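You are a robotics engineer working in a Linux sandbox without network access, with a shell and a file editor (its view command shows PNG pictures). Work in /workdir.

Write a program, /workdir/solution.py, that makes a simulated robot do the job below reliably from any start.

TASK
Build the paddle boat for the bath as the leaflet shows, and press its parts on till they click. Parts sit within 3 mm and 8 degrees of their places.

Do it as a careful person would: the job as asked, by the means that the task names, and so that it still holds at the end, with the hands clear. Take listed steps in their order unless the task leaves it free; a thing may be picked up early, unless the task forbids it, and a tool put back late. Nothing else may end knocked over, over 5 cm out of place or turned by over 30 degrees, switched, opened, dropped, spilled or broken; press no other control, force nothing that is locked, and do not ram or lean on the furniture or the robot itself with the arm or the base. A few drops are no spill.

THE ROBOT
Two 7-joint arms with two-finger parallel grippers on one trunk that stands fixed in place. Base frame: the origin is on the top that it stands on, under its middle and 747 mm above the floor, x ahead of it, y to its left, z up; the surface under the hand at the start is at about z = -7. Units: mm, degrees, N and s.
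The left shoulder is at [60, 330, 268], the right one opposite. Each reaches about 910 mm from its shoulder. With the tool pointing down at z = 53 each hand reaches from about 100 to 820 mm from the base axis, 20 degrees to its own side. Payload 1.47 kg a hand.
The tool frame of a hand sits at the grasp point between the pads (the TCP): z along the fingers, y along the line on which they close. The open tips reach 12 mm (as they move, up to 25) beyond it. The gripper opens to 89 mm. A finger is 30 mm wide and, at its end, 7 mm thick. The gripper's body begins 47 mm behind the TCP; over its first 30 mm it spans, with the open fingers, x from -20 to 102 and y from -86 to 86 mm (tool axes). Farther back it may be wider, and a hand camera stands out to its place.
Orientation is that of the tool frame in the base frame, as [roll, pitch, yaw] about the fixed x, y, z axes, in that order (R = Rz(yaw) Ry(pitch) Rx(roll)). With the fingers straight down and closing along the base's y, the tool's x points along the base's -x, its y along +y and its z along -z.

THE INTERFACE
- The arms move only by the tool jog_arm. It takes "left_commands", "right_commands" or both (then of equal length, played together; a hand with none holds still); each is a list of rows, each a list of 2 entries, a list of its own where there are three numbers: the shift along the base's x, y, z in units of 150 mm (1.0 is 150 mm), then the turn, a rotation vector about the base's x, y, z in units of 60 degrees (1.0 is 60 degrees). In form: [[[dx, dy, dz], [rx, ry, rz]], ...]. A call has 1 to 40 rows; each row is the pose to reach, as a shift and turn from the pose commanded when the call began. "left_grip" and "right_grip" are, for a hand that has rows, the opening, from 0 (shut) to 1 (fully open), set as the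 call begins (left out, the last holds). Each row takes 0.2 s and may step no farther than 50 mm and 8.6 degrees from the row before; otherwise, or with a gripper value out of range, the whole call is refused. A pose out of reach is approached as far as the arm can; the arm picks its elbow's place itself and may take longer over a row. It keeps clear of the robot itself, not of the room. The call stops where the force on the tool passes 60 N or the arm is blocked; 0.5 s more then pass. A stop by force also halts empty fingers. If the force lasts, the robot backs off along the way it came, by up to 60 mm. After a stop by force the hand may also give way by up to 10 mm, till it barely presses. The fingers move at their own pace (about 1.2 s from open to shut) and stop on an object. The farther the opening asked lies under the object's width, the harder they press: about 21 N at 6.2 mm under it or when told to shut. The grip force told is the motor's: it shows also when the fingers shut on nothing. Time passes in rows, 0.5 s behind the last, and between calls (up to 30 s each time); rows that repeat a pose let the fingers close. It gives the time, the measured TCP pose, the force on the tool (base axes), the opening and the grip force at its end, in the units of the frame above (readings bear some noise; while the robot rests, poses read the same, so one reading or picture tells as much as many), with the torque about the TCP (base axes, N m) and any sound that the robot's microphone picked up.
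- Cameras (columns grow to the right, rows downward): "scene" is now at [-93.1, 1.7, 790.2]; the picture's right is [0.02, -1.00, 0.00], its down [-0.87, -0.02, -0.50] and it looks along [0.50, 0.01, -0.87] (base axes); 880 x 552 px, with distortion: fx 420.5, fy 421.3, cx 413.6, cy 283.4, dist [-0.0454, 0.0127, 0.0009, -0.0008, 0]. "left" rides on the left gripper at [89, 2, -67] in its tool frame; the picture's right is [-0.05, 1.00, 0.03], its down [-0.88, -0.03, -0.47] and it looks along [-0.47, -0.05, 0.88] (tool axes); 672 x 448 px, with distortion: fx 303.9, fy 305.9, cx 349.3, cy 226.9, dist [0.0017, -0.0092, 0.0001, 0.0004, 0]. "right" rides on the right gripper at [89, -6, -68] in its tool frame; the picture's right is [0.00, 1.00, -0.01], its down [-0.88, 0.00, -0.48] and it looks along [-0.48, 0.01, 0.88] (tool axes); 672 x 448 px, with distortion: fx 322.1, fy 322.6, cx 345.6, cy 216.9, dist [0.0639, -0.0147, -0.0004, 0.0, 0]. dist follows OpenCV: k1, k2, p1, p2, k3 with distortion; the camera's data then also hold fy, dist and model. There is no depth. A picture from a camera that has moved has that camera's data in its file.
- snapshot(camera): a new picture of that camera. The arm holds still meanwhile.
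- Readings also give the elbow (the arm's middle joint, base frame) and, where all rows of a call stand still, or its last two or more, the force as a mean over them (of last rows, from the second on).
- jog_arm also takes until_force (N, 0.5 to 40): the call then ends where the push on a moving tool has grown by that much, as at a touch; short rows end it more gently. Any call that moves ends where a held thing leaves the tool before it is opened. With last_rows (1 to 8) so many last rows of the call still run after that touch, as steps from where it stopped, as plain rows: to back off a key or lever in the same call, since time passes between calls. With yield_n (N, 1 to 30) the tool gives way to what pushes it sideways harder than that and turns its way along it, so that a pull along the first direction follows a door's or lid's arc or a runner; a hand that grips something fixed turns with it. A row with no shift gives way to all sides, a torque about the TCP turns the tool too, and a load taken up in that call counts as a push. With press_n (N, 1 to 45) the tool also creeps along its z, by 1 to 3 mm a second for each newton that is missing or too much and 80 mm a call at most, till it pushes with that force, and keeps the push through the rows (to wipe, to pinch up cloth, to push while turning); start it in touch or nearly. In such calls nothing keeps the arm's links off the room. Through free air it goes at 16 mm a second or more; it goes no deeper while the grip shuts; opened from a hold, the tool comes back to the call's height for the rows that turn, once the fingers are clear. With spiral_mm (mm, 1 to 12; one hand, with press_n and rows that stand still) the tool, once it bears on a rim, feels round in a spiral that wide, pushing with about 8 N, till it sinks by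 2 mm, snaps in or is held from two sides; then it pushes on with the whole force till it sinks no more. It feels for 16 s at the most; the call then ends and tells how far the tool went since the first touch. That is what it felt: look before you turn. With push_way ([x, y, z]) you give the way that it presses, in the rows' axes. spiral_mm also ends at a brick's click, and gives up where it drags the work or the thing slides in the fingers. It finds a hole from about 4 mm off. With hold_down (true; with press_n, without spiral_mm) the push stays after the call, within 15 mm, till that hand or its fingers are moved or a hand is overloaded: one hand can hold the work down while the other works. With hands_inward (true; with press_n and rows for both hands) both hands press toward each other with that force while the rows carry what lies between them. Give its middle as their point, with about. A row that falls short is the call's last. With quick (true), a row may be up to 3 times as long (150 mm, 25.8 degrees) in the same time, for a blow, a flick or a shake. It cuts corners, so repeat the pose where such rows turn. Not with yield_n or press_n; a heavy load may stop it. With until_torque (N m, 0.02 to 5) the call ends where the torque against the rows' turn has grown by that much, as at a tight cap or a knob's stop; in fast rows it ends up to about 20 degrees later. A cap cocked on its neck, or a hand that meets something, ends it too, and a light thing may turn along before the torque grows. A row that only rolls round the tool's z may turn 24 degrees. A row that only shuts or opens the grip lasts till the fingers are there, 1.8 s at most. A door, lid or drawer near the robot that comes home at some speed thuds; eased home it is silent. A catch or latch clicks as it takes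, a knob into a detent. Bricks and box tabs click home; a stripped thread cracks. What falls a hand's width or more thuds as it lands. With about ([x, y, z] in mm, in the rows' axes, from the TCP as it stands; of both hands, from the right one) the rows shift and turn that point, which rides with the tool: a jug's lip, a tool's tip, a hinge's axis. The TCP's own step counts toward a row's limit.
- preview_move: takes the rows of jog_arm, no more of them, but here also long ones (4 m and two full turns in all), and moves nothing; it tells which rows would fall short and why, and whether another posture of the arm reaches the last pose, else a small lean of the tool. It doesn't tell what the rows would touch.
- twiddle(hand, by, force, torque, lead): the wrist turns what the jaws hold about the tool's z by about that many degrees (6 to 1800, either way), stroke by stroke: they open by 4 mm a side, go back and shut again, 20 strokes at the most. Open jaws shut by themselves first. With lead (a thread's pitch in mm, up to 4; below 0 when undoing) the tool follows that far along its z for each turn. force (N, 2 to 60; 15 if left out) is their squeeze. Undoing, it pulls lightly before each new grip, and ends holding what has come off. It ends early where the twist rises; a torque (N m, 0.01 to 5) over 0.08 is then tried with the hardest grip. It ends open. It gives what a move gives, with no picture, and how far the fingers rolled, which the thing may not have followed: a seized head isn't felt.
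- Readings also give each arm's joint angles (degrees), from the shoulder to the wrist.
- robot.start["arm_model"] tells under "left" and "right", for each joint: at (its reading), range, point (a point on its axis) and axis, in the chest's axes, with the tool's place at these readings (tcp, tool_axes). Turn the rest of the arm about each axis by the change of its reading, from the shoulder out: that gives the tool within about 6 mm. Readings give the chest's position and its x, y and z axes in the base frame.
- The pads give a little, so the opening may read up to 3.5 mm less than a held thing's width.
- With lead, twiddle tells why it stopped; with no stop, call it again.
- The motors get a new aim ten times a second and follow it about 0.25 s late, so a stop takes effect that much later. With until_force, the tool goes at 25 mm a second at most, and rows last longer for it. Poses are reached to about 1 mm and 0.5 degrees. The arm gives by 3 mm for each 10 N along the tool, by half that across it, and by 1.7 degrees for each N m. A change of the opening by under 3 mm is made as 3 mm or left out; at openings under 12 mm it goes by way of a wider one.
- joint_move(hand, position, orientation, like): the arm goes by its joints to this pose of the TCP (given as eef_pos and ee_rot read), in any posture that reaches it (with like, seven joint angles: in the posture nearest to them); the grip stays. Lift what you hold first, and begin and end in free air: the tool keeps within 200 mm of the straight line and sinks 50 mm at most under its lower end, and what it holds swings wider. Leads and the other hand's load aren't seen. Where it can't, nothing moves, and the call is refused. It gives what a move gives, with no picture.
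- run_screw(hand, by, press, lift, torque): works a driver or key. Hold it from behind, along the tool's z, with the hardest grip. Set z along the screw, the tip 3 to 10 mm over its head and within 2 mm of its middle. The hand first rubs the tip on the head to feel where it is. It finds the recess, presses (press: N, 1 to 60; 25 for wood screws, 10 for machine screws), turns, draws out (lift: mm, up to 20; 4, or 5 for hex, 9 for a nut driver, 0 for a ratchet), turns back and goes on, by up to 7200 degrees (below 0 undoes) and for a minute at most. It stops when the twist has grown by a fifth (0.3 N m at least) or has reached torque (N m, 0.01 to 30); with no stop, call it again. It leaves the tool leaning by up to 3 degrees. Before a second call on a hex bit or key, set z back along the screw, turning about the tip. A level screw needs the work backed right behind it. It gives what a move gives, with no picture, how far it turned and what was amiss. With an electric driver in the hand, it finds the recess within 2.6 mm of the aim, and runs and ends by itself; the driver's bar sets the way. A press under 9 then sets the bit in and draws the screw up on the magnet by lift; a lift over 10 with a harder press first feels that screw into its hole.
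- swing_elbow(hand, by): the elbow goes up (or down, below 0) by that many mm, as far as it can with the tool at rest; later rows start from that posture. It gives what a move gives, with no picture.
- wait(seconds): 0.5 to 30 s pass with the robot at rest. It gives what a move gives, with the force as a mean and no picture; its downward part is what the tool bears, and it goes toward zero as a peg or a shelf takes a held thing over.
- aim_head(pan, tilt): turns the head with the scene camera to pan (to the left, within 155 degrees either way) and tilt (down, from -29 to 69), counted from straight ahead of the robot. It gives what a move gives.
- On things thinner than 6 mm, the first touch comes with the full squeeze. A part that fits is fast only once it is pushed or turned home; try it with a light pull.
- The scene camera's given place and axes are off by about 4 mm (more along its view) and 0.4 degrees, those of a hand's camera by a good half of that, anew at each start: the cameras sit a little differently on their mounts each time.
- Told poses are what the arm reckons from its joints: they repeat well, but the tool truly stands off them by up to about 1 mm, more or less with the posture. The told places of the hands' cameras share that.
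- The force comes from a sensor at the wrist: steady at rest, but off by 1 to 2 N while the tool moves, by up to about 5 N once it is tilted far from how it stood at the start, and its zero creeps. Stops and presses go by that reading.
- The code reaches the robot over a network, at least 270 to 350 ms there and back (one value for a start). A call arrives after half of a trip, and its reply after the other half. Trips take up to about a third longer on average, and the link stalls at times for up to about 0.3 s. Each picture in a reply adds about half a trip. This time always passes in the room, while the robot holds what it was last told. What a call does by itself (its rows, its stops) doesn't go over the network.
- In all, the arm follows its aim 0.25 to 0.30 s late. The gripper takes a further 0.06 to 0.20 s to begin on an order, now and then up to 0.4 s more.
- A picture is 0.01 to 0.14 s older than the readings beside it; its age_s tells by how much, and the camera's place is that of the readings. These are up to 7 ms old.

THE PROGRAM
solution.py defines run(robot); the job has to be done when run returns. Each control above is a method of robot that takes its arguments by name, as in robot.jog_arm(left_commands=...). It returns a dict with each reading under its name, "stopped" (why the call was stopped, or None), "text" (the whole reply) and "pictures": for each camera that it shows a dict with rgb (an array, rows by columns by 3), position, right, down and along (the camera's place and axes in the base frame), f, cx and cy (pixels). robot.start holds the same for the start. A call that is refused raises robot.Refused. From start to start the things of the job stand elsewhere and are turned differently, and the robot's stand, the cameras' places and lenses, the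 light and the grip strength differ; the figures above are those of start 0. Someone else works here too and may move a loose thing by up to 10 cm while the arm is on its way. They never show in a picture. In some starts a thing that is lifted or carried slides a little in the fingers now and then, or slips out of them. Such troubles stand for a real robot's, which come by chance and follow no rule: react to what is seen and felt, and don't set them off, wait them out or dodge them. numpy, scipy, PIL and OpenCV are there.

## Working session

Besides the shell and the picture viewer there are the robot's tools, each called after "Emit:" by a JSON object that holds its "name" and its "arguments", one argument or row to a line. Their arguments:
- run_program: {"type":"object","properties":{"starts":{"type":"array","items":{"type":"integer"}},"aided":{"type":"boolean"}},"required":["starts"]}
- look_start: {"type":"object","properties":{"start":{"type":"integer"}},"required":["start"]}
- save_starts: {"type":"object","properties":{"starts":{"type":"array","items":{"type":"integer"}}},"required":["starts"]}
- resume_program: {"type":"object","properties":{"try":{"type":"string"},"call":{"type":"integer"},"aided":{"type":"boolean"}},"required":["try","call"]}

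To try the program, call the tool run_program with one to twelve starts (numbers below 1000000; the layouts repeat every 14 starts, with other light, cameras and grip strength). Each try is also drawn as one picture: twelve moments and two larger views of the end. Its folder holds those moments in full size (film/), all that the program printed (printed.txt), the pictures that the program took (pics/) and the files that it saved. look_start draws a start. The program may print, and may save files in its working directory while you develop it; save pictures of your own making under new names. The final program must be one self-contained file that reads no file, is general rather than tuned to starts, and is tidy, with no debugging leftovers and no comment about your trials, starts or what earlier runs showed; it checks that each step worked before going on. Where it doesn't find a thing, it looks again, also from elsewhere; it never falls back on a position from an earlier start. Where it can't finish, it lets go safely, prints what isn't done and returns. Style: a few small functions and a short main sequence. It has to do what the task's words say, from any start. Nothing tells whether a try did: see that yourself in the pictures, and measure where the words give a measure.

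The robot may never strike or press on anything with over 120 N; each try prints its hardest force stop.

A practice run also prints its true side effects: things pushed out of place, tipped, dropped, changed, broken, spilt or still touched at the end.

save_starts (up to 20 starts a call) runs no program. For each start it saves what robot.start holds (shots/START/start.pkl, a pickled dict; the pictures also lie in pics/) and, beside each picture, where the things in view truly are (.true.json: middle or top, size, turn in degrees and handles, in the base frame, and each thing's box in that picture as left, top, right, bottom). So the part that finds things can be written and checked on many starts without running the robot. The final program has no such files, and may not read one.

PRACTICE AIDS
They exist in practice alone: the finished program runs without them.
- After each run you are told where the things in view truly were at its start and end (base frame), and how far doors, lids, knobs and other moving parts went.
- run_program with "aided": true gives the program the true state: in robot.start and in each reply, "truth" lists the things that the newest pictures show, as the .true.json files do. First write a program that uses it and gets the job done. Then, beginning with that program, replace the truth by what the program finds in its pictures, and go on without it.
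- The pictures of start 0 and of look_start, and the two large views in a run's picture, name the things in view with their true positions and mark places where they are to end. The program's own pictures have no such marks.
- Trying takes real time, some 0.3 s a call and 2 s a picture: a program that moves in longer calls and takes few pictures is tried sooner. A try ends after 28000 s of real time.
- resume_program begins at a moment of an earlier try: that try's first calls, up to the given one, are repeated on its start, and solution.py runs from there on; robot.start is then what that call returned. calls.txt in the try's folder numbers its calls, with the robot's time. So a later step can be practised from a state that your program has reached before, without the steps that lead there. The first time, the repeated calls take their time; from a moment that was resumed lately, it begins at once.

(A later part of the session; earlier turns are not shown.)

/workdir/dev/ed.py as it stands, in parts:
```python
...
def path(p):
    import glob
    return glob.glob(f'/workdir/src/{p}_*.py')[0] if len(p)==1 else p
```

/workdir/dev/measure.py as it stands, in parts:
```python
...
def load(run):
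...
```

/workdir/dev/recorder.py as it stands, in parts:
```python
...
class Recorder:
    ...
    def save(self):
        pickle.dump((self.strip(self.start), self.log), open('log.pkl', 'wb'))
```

View /tmp/m117a.png

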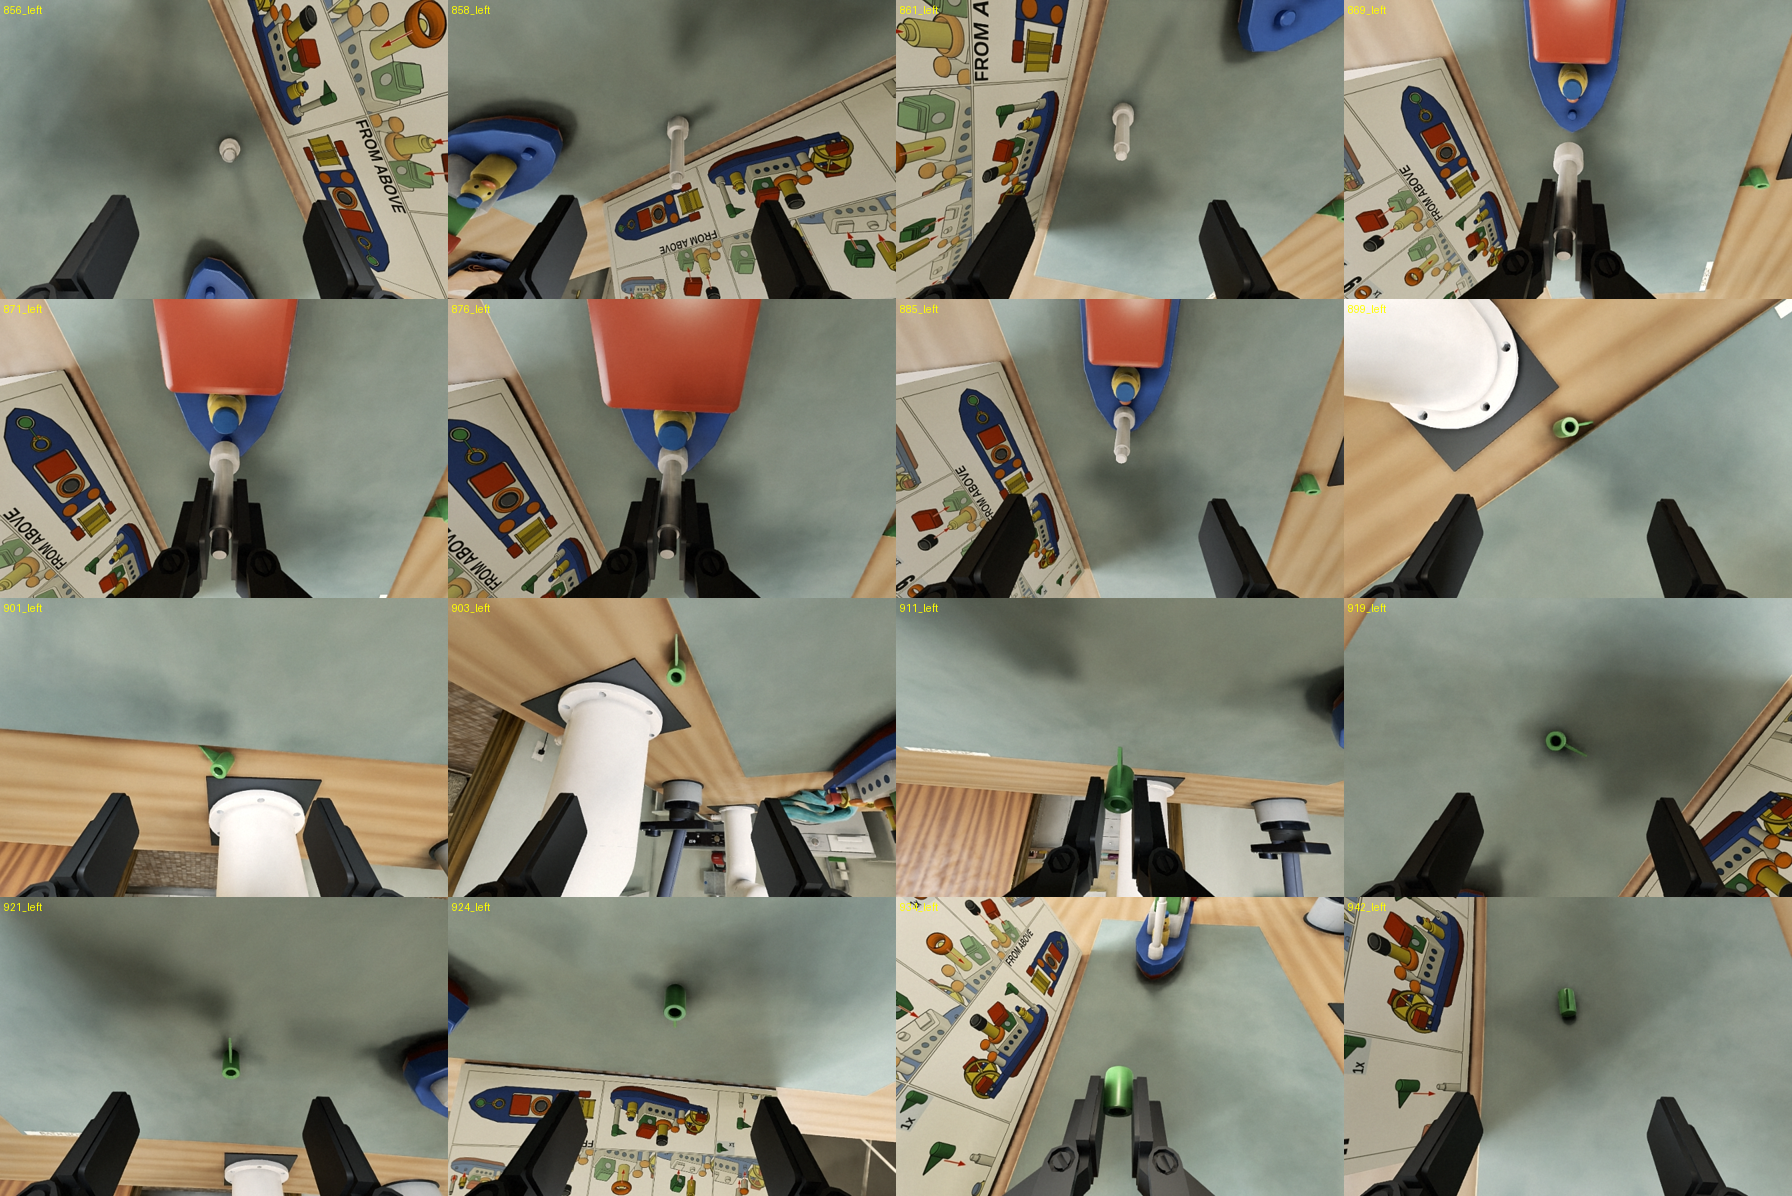

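```bash
cd /workdir && python3 - <<'E'
from PIL import Image, ImageDraw
names="942_left 944_left 946_left 948_left 1036_left 1038_left 1040_left 1043_left 1045_left 1054_left 1078_left 1082_left 1133_left 1135_left 1142_left 1151_left 1164_left 1167_left 1182_left 1192_left".split()
W,H=400,300
im=Image.new("RGB",(W*5,H*4))
for k,n in enumerate(names):
    p=Image.open(f"runs/040_start117/pics/{n}.png").convert("RGB").crop((216,130,456,330)).resize((W,H),Image.LANCZOS)
    ImageDraw.Draw(p).text((4,4),n,fill=(255,255,0))
    im.paste(p,(k%5*W,k//5*H))
im.save("/tmp/m117b.png")
E
cat src/g_hand.py src/h_bench.py
```

```text
# ---------------------------------------------------------------- the robot

class Hand:
    """One arm with its gripper and camera. The readings are shared with the other hand."""

    def __init__(self, robot, name, readings):
        self.robot, self.name, self.readings = robot, name, readings
        chest = pose(readings["chest position"])
        chest[:3, :3] = np.transpose(readings["chest axes"])
        self.arm = Arm(readings["arm_model"][name], chest)
        self.told_mount = self.mount = inverse(self.tool) @ View(readings["pictures"][name]).camera
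        self.tint, self.clicked = BOARD_TINT, False
        self.other = self.held = self.grasp = None

    def read(self, what):
        return np.array(self.readings[f"{self.name}_{what}"], float)

    @property
    def tool(self):
        return pose(self.read("eef_pos"), Rotation.from_euler("xyz", self.read("ee_rot"), True).as_rotvec(True))

    @property
    def posture(self):
        return self.read("joint angles")

    @property
    def width(self):
        return float(self.read("gripper_width"))

    @property
    def force(self):
        return self.read("wrist_force")

    def call(self, control, **arguments):
        try:
            reply = getattr(self.robot, control)(**arguments)
        except self.robot.Refused as refusal:
            raise Failed(str(refusal)) from refusal
        self.readings.update(reply)
        for sound in str(reply.get("heard")).split(", "):
            self.clicked = {"snap": True, "pop": False}.get(sound, self.clicked)
        return reply["stopped"]

    def jog(self, shift=(0, 0, 0), turn=(0, 0, 0), step=25, opening=None, **options):
        """A straight move from the commanded pose, by so many mm a row."""
        count = int(np.clip(np.ceil(max(norm(shift) / step, norm(turn) / 6)), 1, 40))
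        whole = np.array([np.divide(shift, 150), np.divide(turn, 60)])
        options[f"{self.name}_commands"] = [(whole * (k + 1) / count).tolist() for k in range(count)]
        if opening is not None:
            options[f"{self.name}_grip"] = float(np.clip(opening / FULL_OPENING, 0, 1))
        return self.call("jog_arm", **options)

    def glide(self, target, **options):
        return self.jog(*between(self.tool, target), **options)

    def swing(self, posture):
        """A move by the joints or, if that is refused, along the same way in straight pieces."""
        tools = self.arm.forward(np.linspace(self.posture, posture, 7)[1:])[0]
        angles = Rotation.from_matrix(tools[-1, :3, :3]).as_euler("xyz", True)
        try:
            stopped = self.call("joint_move", hand=self.name, position=tools[-1, :3, 3].tolist(),
                                orientation=angles.tolist(), like=posture.tolist())
        except Failed:
            stopped = any(self.glide(tool) or max(apart(self.tool, tool)) > 15 for tool in tools)
        if stopped:
            raise Failed(f"the {self.name} arm is held up")

    def picture(self):
        view = View(self.robot.snapshot(camera=self.name)["pictures"][self.name])
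        view.hand, view.tool = self, view.camera @ inverse(self.told_mount)
        own, other = (hand_boxes(hand.width, hand.width) + [[-1], [1]] for hand in (self, self.other))
        balls = np.r_[self.arm.balls(self.posture, 0)[0, :9], self.other.arm.balls(self.other.posture, 0)[0, :-7]]
        view.fingers = apply(view.tool, box_corners(own[:3]))
        view.robot = [*view.fingers, *apply(self.other.tool, box_corners(other)),
                      *(ball[:3] + ball[3] * unit(grid(*[[-1, 0, 1]] * 3)) for ball in balls)]
        view.camera = view.tool @ self.mount
        view.cover(view.robot)
        return view

    def remount(self, mount, views):
        """Corrects the camera's place on the gripper, also for those of some views that it took."""
        self.mount = mount
        for view in views:
            view.camera = view.tool @ view.hand.mount

    def calibrate(self, views):
        """Learns where the camera really sits from the open fingers, which stay sharp in a blend of views."""
        blend = copy.copy(views[0])
        blend.camera, blend.rgb = self.told_mount, np.mean([view.rgb for view in views], 0, np.float32)
        blend.cover([grid([-18, 18], [-70, 70], [-42, -24])])
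        fits = [fit([blend], OPEN_FINGERS, pose(shift), (4, 4, 4, 0, 0, 0, 0), spans=(12, 8, 5, 3, 2, 2),
                    silhouette=True) for shift in grid([-3, 3], [-4, 0, 4], [-3, 3])]
        at, share = max(fits, key=lambda pair: pair[1])
        if share > 0.5:
            self.remount(inverse(at) @ self.told_mount, views)


# ---------------------------------------------------------------- what stands where

UNSEEN_HEIGHT = 240
POST = [(0, 0, z, 58 if z < 60 else 46) for z in range(0, 850, 20)]
BRACKET = grid([35, 60], [-14, 14], [108], [8])


class Part:
    def __init__(self, name, step=None):
        self.name, self.step, self.kind = name, step, KINDS[name]
        self.shape, self.at = Shape(SOLIDS[name]), None
        self.mounted = self.tumbled = False

    @property
    def middle(self):
        return apply(self.at, self.shape.middle)

    def imagined(self, at):
        twin = copy.copy(self)
        twin.at = at
        return twin


class Bench:
    """The hands and all that is known of the things on the table."""

    def __init__(self, robot):
        readings = dict(robot.start)
        self.robot, self.hands = robot, [Hand(robot, name, readings) for name in HANDS]
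        self.hands[0].other, self.hands[1].other = self.hands[::-1]
        self.parts = [Part("hull")] + [Part(step.name, step) for step in STEPS]
        self.hull, self.wheel = (part for part in self.parts if part.name in ("hull", "wheel"))
        self.scale = 1.0
        self.board = self.leaflet = None
        self.random, self.restless = np.random.default_rng(0), 0

    def seat(self, part):
        return self.hull.at @ pose(np.multiply(part.step.place, self.scale))

    def joined(self):
        return [part for part in self.parts if part.mounted and not part.step.drop]

    def boat(self):
        """The hull with all that has clicked onto it, as one part."""
        boat = self.hull.imagined(self.hull.at)
        fitted = [moved(solid, part.step.place) for part in self.joined() for solid in SOLIDS[part.name]]
        boat.shape = Shape(SOLIDS["hull"] + fitted, self.scale)
        return boat

    def move_boat(self, at):
        """Notes a new pose for the hull and what is on it; one that is scaled resizes the kit."""
        growth = norm(at[:3, 0])
        at = at @ np.diag([1 / growth] * 3 + [1])
        self.scale *= growth
        for part in self.parts:
            if abs(growth - 1) > 1e-6:
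                part.shape = Shape(SOLIDS[part.name], self.scale)
            if part.mounted:
                part.at = at @ inverse(self.hull.at) @ part.at
        self.hull.at = at

    def placed(self, without=()):
        return [part for part in self.parts if part.at is not None and part not in without]

    def loose(self):
        return [part for part in self.placed([self.hull]) if not part.mounted]

    def things(self, without=()):
        """Shapes and poses of all that may hide something."""
        leaflet = [] if self.leaflet is None else [(LEAFLET, self.leaflet)]
        return [(part.shape, part.at) for part in self.placed(without)] + leaflet

    def inside_board(self, points):
        """How far some points lie within the board's edges."""
        return (BOARD_SIZE[:2] / 2 - np.abs(apply(inverse(self.board), points)[..., :2])).min(-1)

    def ground(self, points, margin=0):
        return self.board[2, 3] - BOARD_SIZE[2] * (self.inside_board(points) < -margin)

    def over_boat(self, places):
        """Whether some places are in or above the hull."""
        x, y, z = apply(inverse(self.hull.at), places).T / self.scale
        return (np.abs(x) < 130) & (np.abs(y) < 45) & (z > 25)

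    def levels(self, place):
        """The heights on which a part near a place may rest."""
        ground = np.unique([self.ground(place, margin) for margin in (-30, 30)])
        return place[2] - np.array([33, 25, 17, 9]) if self.over_boat(place) else ground

    def grounded(self, shape, at):
        """A pose raised or lowered onto the board or the table, if the shape nearly rests on one."""
        corners = apply(at, shape.corners)
        rise = min(((self.ground(corners, margin) - corners[:, 2]).max() for margin in (-20, -6, 0, 8)), key=abs)
        return pose(UP * rise * (rise > -4)) @ at

    def behind_leaflet(self, points):
        along, behind, height = apply(inverse(self.leaflet), points).T
        return (behind > 0.5 * height + 4) & (np.abs(along) < 215)

    def likelihood(self, places):
        """How likely a loose part is to lie at some places: near the board and not in or behind something."""
        aboard = self.over_boat(places)
        free = ~self.behind_leaflet(places) & ((places[:, 2] < self.board[2, 3] + 25) | aboard)
        for base in [np.zeros(3)] + [hand.arm.shoulder for hand in self.hands]:
            free &= np.maximum(places[:, 0] - base[0], np.abs(places[:, 1] - base[1])) > (75 if base.any() else 60)
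        for part in self.placed():
            free &= ~part.shape.holds(apply(inverse(part.at), places), 4) | (aboard & (part is self.hull))
        return free * np.exp(np.minimum(self.inside_board(places), 0) / 250)

    def taken(self, part, at):
        """Whether a part in some pose would be inside another one or behind the leaflet."""
        skin = apply(at, part.shape.skin)
        beside = [part, self.hull] if self.over_boat(skin.mean(0)) else [part]
        inside = [other.shape.holds(apply(inverse(other.at), skin)) for other in self.placed(beside)]
        return np.mean([self.behind_leaflet(skin), *inside], axis=1).max() > 0.2

    def obstacles(self, without=()):
        """Points with radii that cover the parts, the leaflet, the table past the board and the head's post."""
        points = [np.insert(apply(part.at, part.shape.skin[::16]), 3, 0, 1) for part in self.placed(without)]
        if self.leaflet is not None:
            sheet = grid(np.linspace(-210, 210, 29), np.linspace(0, 300, 21), [-11])
            stand = grid(np.linspace(-200, 200, 15), range(30, 190, 25), [-8])
            clutter = apply(self.leaflet, grid(range(510, 720, 50), range(-440, 70, 50), [20]))
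            clutter = clutter[cdist(clutter, [part.middle for part in self.placed()]).min(1) > 85]
            points += [np.c_[apply(self.leaflet @ pose(turn=(60, 0, 0)), sheet), np.maximum(4 + sheet[:, 1] / 9, 9)],
                       np.insert(apply(self.leaflet, stand), 3, 22, 1), np.insert(clutter, 3, 40, 1)]
        return np.concatenate([POST, *points])


class Space:
    """What one arm has to keep clear of: for its hand, maps of heights that are widened by some margins."""

    CORNER, SIZE, UNIT, MARGINS = np.array([-300, -1000]), (1400, 2000), 0.05, (0, 1, 2, 3, 5, 12)

    def __init__(self, bench, hand, other_posture, without=()):
        self.arm, self.floor = hand.arm, UNSEEN_HEIGHT + 40 if bench.leaflet is None else 50
        self.balls, self.other_arm = bench.obstacles(without), hand.other.arm.balls(other_posture, hand.other.width)[0]
        self.column = np.r_[self.arm.balls(hand.posture, 0)[0, :4], BRACKET]
        self.feet = np.r_[[(*(each.arm.shoulder - 200 * UP), 81) for each in bench.hands], BRACKET]
        heights = self.height_map(bench, np.r_[self.balls, self.column[:4], self.other_arm[:4]], without)
        discs = (cv2.getStructuringElement(cv2.MORPH_ELLIPSE, (2 * margin + 1,) * 2) for margin in self.MARGINS)
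        self.maps = [cv2.dilate(heights, disc) for disc in discs]

    def cells(self, x, y):
        return tuple(np.int32(np.clip(v - low + 0.5, 0, size - 1)) for v, low, size in
                     zip((x, y), np.float32(self.CORNER), self.SIZE))

    def height_map(self, bench, balls, without):
        heights = np.zeros(self.SIZE, np.float32)
        if bench.board is not None:
            corners = apply(bench.board, (BOARD_SIZE / 2 + 3) * [(1, 1, 0), (1, -1, 0), (-1, -1, 0), (-1, 1, 0)])
            heights += bench.board[2, 3] - BOARD_SIZE[2]
            cv2.fillConvexPoly(heights, np.c_[self.cells(*corners.T[:2])[::-1]], bench.board[2, 3])
        for x, y, z, radius in sorted(balls[balls[:, 3] > 0], key=lambda ball: ball[2] + ball[3]):
            cv2.circle(heights, self.cells(x, y)[::-1], int(radius), z + radius, -1)
        for part in bench.placed(without):
            x, y, z = np.float32(apply(part.at, part.shape.dust)).T
            np.maximum.at(heights, self.cells(x, y), z)
        return cv2.divide(heights, self.UNIT, dtype=cv2.CV_16S)

    def hand_gaps(self, tools, points, levels=slice(None)):
        """For each tool pose, how high some points of the hand stay above each of some maps."""
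        gaps, points = [], np.float32(np.insert(points, 3, 1, 1).T)
        for some in np.array_split(np.float32(tools), len(tools) // 200 + 1):
            rows, columns = self.cells(some[:, 0] @ points, some[:, 1] @ points)
            cells, z = rows * self.SIZE[1] + columns, some[:, 2] @ points
            gaps.append([(z - np.float32(self.UNIT) * heights.take(cells)).min(1) for heights in self.maps[levels]])
        return np.hstack(gaps).T

    def link_gaps(self, postures, width):
        """For each posture, how far the links stay from things and the table, and the arm from the robot."""
        return np.array([(ball_gap(own[:-7], self.balls), (own[:-7, 2] - own[:-7, 3]).min(),
                          ball_gap(own, self.other_arm), ball_gap(own[-7:-4], self.column),
                          ball_gap(own[-2:], self.feet))
                         for own in self.arm.balls(postures, width)[:, 6:]]).reshape(-1, 5)

    def leeway(self, postures, width, load=(), tight=False):
        """By how much a hand with its load and the links exceed the distances that they keep on their way."""
        tools, points = self.arm.forward(postures)[0], np.array([*box_points(hand_boxes(width, width)), *load])
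        return np.c_[self.hand_gaps(tools, points, slice(1, 4 if tight else None, 2)) - 15,
                     self.link_gaps(postures, width) - 12,
                     (tools[:, 2, :3] @ points.T).min(1) + tools[:, 2, 3] - self.floor]
```

View /tmp/m117b.png

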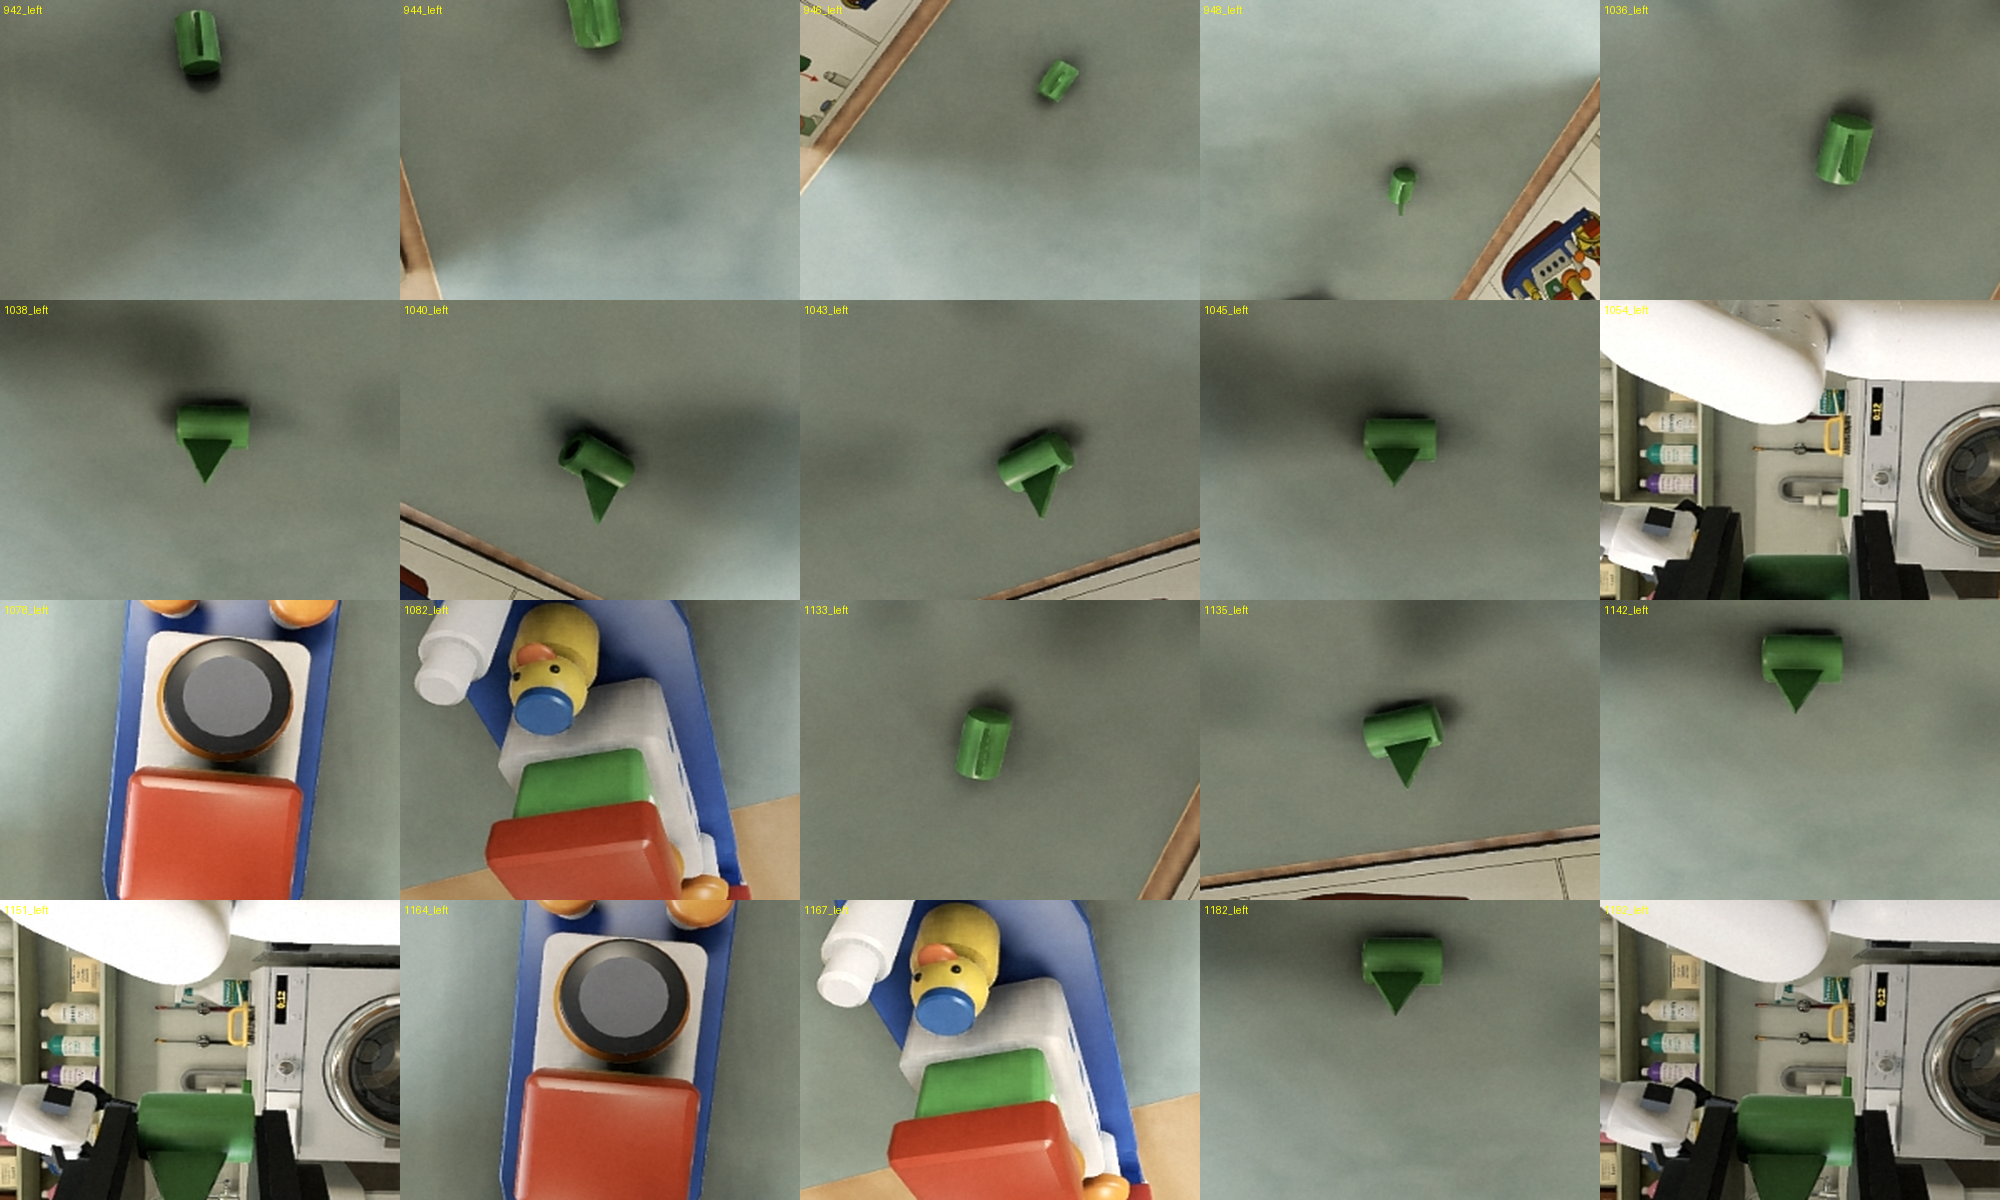

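```bash
cd /workdir && cat runs/040_start117/pics/$(ls runs/040_start117/pics | grep json | sort -n | sed -n 5p); echo; python3 - <<'E'
import json,glob,os,numpy as np,pickle
from PIL import Image, ImageDraw
fs=sorted(glob.glob("runs/040_start117/pics/*.png"),key=lambda f:int(os.path.basename(f).split('_')[0]))
P=np.array([178,360,10.]);out=[]
for f in fs:
    n=int(os.path.basename(f).split('_')[0])
    if n>900: break
    j=json.load(open(f[:-4]+".json"))
    d=P-np.array(j['position']);z=d@j['along']
    if z<50: continue
    u=j['cx']+j['f']*(d@j['right'])/z;v=j['cy']+j['f']*(d@j['down'])/z
    if 20<u<650 and 20<v<420: out.append((f,n,u,v,j['f']*70/z))
print(len(out),[o[1] for o in out])
out=out[:: max(1,len(out)//40)][:48]
im=Image.new("RGB",(8*220,6*220))
for k,(f,n,u,v,r) in enumerate(out):
    p=Image.open(f).convert("RGB").crop((int(u-r),int(v-r),int(u+r),int(v+r))).resize((220,220),Image.LANCZOS)
    ImageDraw.Draw(p).text((4,4),os.path.basename(f),fill=(255,0,255))
    im.paste(p,(k%8*220,k//8*220))
im.save("/tmp/m117c.png")
for run in glob.glob("runs/03[678]_start*"):
    if not os.path.exists(run+"/log.pkl"): continue
    if int(run.split('start')[1])%14!=10: continue
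    start,log=pickle.load(open(run+'/log.pkl','rb'))
    for k,(n,a,r) in enumerate(log,1):
        if not isinstance(r,str) and r.get('stopped') and 'until_force' not in a and 'press_n' not in a:
            print(run,k,n,r['stopped'][:120],r.get('heard'),r['left_eef_pos'],r['right_eef_pos'])
E
```

```text
{"position": [464.6, 93.0, 452.5], "right": [-0.4808, -0.8769, -0.0023], "down": [-0.8558, 0.4686, 0.2195], "along": [-0.1914, 0.1075, -0.9756], "f": 329.5, "cx": 344.8, "cy": 226.7, "fy": 329.9, "dist": [0.0633, -0.0161, 0.001, -0.0011, 0], "model": "radial", "age_s": 0.045}
65 [0, 0, 13, 18, 21, 47, 52, 57, 69, 74, 76, 80, 85, 146, 173, 227, 229, 237, 242, 254, 256, 271, 286, 291, 330, 340, 353, 389, 413, 436, 449, 459, 462, 470, 484, 500, 502, 533, 551, 579, 587, 589, 600, 616, 644, 646, 661, 677, 688, 691, 698, 703, 714, 716, 722, 731, 747, 749, 753, 762, 796, 806, 869, 885, 899]
```

View /tmp/m117c.png

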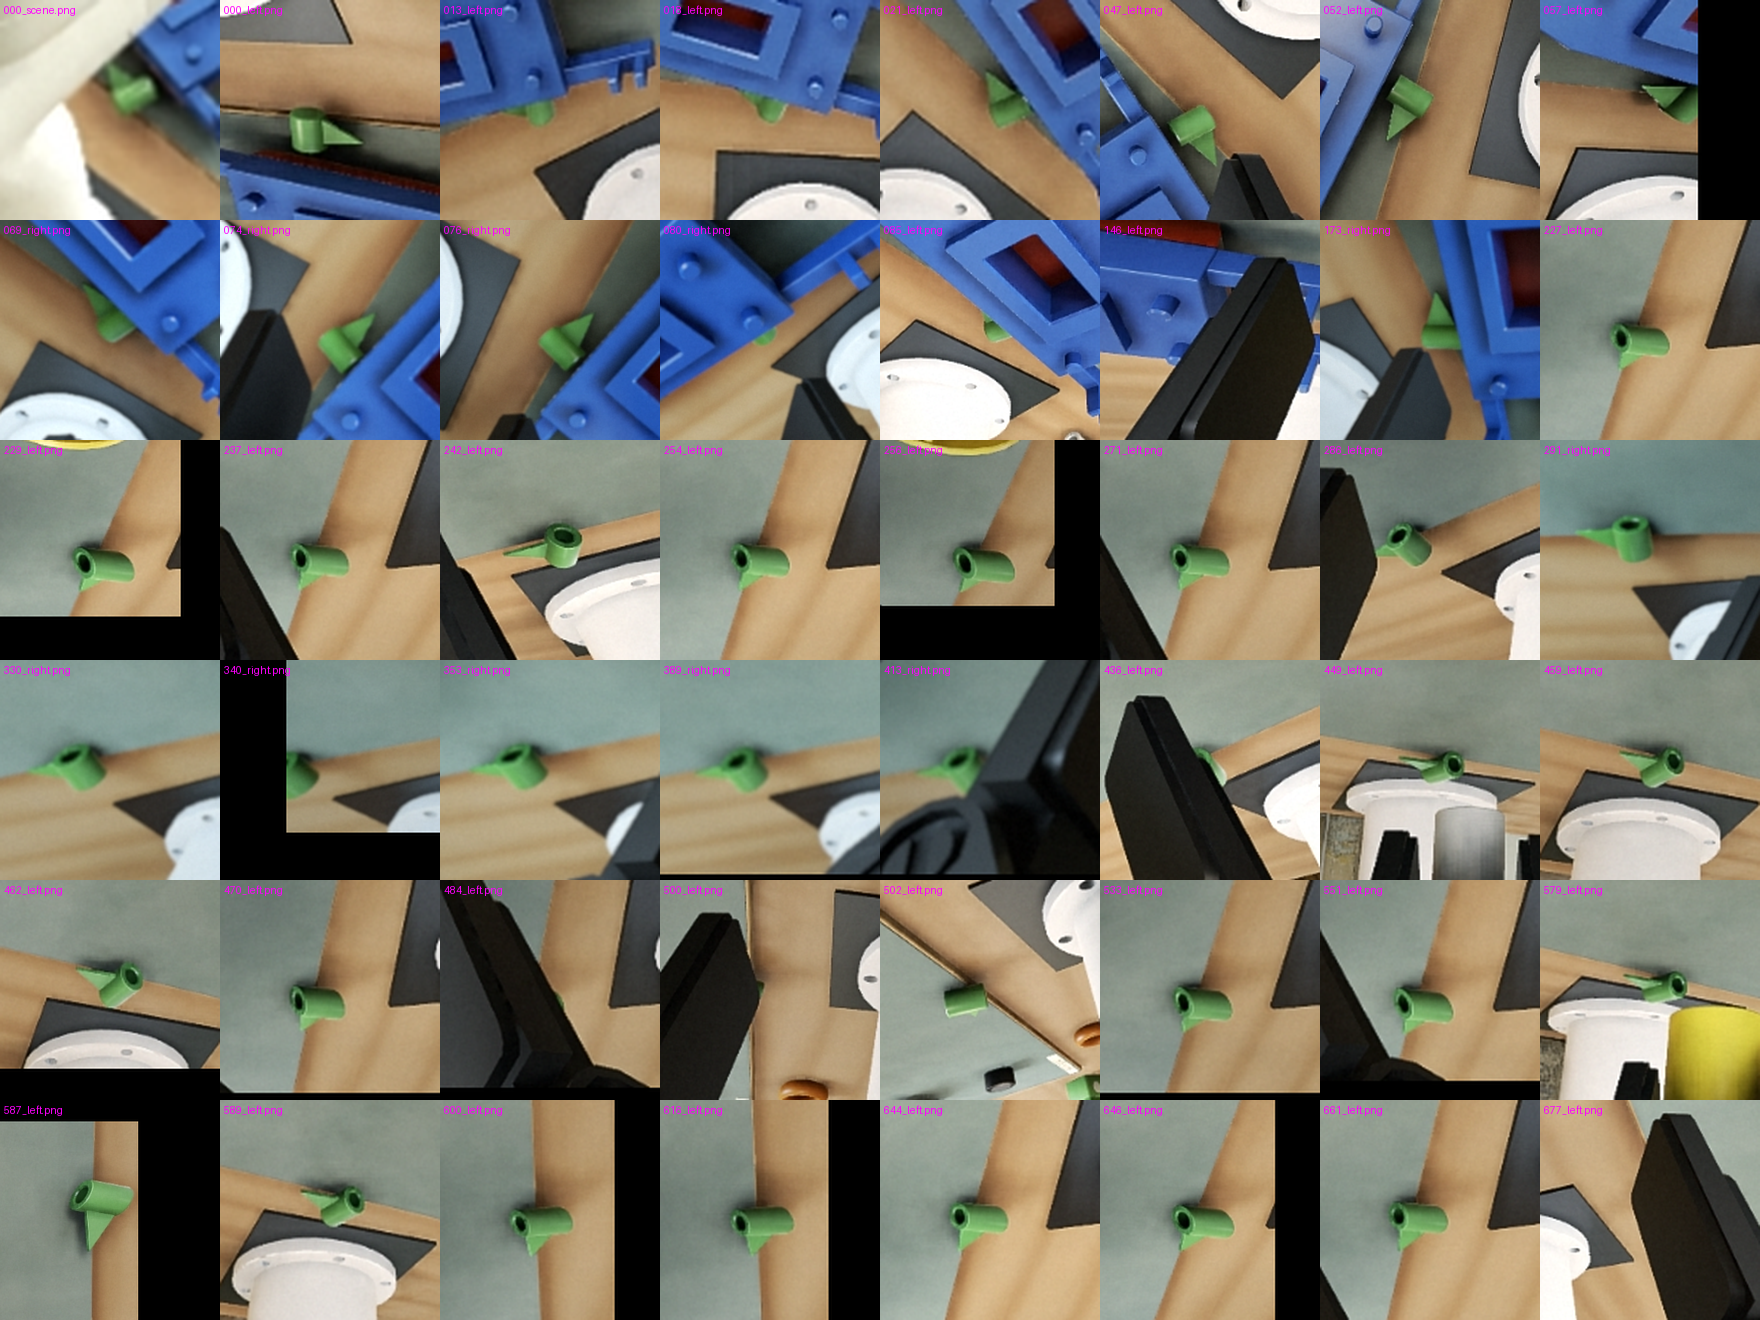

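```bash
cd /workdir && cat > dev/mont.py <<'E'
import sys,glob,os
from PIL import Image, ImageDraw
run,a,b=sys.argv[1],int(sys.argv[2]),int(sys.argv[3])
fs=sorted(glob.glob(f"runs/{run}/pics/*.png"),key=lambda f:int(os.path.basename(f).split('_')[0]))
fs=[f for f in fs if a<=int(os.path.basename(f).split('_')[0])<=b][:30]
C=5;W,H=384,256
im=Image.new("RGB",(W*C,H*((len(fs)+C-1)//C)))
for k,f in enumerate(fs):
    p=Image.open(f).convert("RGB").resize((W,H))
    ImageDraw.Draw(p).text((4,4),os.path.basename(f),fill=(255,0,255))
    im.paste(p,(k%C*W,k//C*H))
im.save("/tmp/mont.png")
E
python3 dev/mont.py 040_start117 165 230; cat src/i_moving.py; ls runs | grep -E "^03[5-8]" | tr '\n' ' '; ls runs/038_start80
```

```text
# ---------------------------------------------------------------- getting about

PARKED = np.array([-40.0, -30, 0, 130, 0, 60, 0])
JOINT_SWEEP = np.array([1, 1, 0.6, 0.8, 0.45, 0.45, 0.2])
LONGEST_SWING = [60] * 6 + [170]
DOWN = pose(turn=(0, 180, 0))


def least(options):
    """Of some tuples that begin with a cost, the one that costs least."""
    return min(options, key=lambda option: option[0])


def cheapest(costs, extra, batch):
    """The index with about the least sum of its cost and of an extra cost that is dear to compute, and that sum."""
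    best, lowest, order = 0, np.inf, np.argsort(costs)
    for k, start in enumerate(range(0, len(order), batch)):
        some = order[start:start + batch]
        some = some[costs[some] < lowest * 0.98 ** k]
        if not len(some):
            break
        totals = costs[some] + extra(some)
        if totals.min() < lowest:
            best, lowest = some[totals.argmin()], totals.min()
    return best, lowest


def route(bench, hand, goal, tight=False):
    """Postures that lead to a goal, each in a straight line of the joints from the last and clear of all.

    Near either end, the way may be as narrow as it is at that end. A tight way takes more detours and less room.
    """
    arm, space = hand.arm, Space(bench, hand, hand.other.posture)
    load = apply(inverse(hand.grasp), hand.held.shape.skin) if hand.held else ()
    swivel = (goal - hand.posture) * np.eye(7)[0]
    ends = np.array([hand.posture, goal, (hand.posture + goal) / 2, hand.posture + swivel, goal - swivel])
    raised = [arm.solve(pose(UP * z) @ arm.forward(ends)[0], ends)[0] for z in (40, 110, 210, 320)]
    folded = np.where([1, 0, 0, 0, 0, 0, 1], ends, PARKED)
    scattered = ends[:3] + bench.random.uniform(-12, 12, (200 * tight, 3, 7)) / JOINT_SWEEP
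    detours = np.r_[ends[2:], np.clip(np.concatenate([*raised, folded, *scattered]), arm.low, arm.high)]
    at_ends, places = space.leeway(ends[:2], hand.width, load, tight), arm.forward(ends[:2])[0][:, :3, 3]

    def shortfall(way):
        near_end = cdist(arm.forward(way)[0][:, :3, 3], places) < (240 if tight else 80)
        allowed = (near_end[..., None] * (at_ends - 3)).min(1, initial=0)
        return (allowed - space.leeway(way, hand.width, load, tight)).max(1)

    stops = np.r_[ends[:2], detours[shortfall(detours) < 9][:48]]
    lengths, checked = cdist(stops * JOINT_SWEEP, stops * JOINT_SWEEP) + 25, set()
    while (before := dijkstra(lengths, indices=0, return_predecessors=True)[1])[1] >= 0:
        path = [1]
        while path[0]:
            path.insert(0, before[path[0]])
        legs = set(itertools.pairwise(path)) - checked
        if not legs:
            return stops[path]
        checked |= legs
        for a, b in legs:
            count = int(np.abs((stops[a] - stops[b]) * JOINT_SWEEP).max()) + 3
            short = shortfall(np.linspace(stops[a], stops[b], count)).max()
            lengths[a, b] = (lengths[a, b] + 1000 * (short > 0)) * (short < 9)
    if tight:
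        raise Failed(f"no free way for the {hand.name} arm")
    return route(bench, hand, goal, True)


def travel(bench, hand, goal):
    if np.abs(goal - hand.posture).max() < 0.5:
        return
    for start, stop in itertools.pairwise(route(bench, hand, goal)):
        for posture in np.linspace(start, stop, int(np.max(np.abs(stop - start) / LONGEST_SWING)) + 2)[1:]:
            hand.swing(posture)


def park(bench, hand):
    """Folds an arm away to its side, after the other one if that is in its way."""
    if np.abs(hand.posture - PARKED).max() > 10:
        try:
            travel(bench, hand, PARKED)
        except Failed:
            for each in (hand.other, hand):
                travel(bench, each, PARKED)


def viewpoint(bench, hand, point, distance, unlike):
    """The best posture from which a hand's camera sees a point, and its cost."""
    yaw, tilt, farther = grid(range(0, 360, 20), [-10, 8, 28, 48, 66], [1, 1.3, 1.8]).T
    tools = np.array([pose(point) @ yawed(a) @ DOWN @ pose(turn=(0, t, 0)) @
                      pose(-apply(hand.mount, UP * distance * k)) for a, t, k in zip(yaw, tilt, farther)])
    postures, miss = hand.arm.solve(tools)
    cameras = tools @ hand.mount
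    costs = ((tilt - 28) / 14) ** 2 + 50 * (farther - 1) + hand.arm.strain(postures)
    costs += 0.15 * norm((postures - hand.posture) * JOINT_SWEEP, axis=1)
    for eye in unlike:
        costs += 40 * np.exp(-(norm(unit(point - eye) - cameras[:, :3, 2], axis=1) / (0.3 + len(unlike) / 10)) ** 2)
    clear = (Space(bench, hand, PARKED).leeway(postures, hand.width) > 10).all(1)
    screens = [(shape, at) for shape, at in bench.things() if norm(apply(at, shape.middle) - point) > 20]
    best, cost = cheapest(np.where((miss < 1) & clear, costs, np.inf),
                          lambda some: [30 * hidden(eye, point[None], screens)[0] for eye in cameras[some, :3, 3]], 8)
    return cost, hand, postures[best]


def look_at(bench, point, distance, hands=None, unlike=()):
    """A picture of a point, by the hand that gets there best, and from another side than some eyes."""
    cost, hand, posture = least(viewpoint(bench, hand, point, distance, unlike) for hand in hands or bench.hands)
    if cost == np.inf:
        raise Failed("no place to look from")
    park(bench, hand.other)
    travel(bench, hand, posture)
    return hand.picture()


def look_round(bench, point, distance, count):
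    views = []
    for _ in range(count):
        views.append(look_at(bench, point, distance, unlike=[view.eye for view in views]))
    return views
035_start68 036_start63 037_start126 037_start66 037_start71 037_start72 037_start73 037_start74 037_start75 037_start76 037_start77 037_start81 038_start71 038_start72 038_start73 038_start74 038_start75 038_start76 038_start77 038_start78 038_start80 038_start81 038_start82 038_start97 calls.txt
film
film.png
log.pkl
pics
printed.txt
solution.py
states.pkl
trace.txt
```

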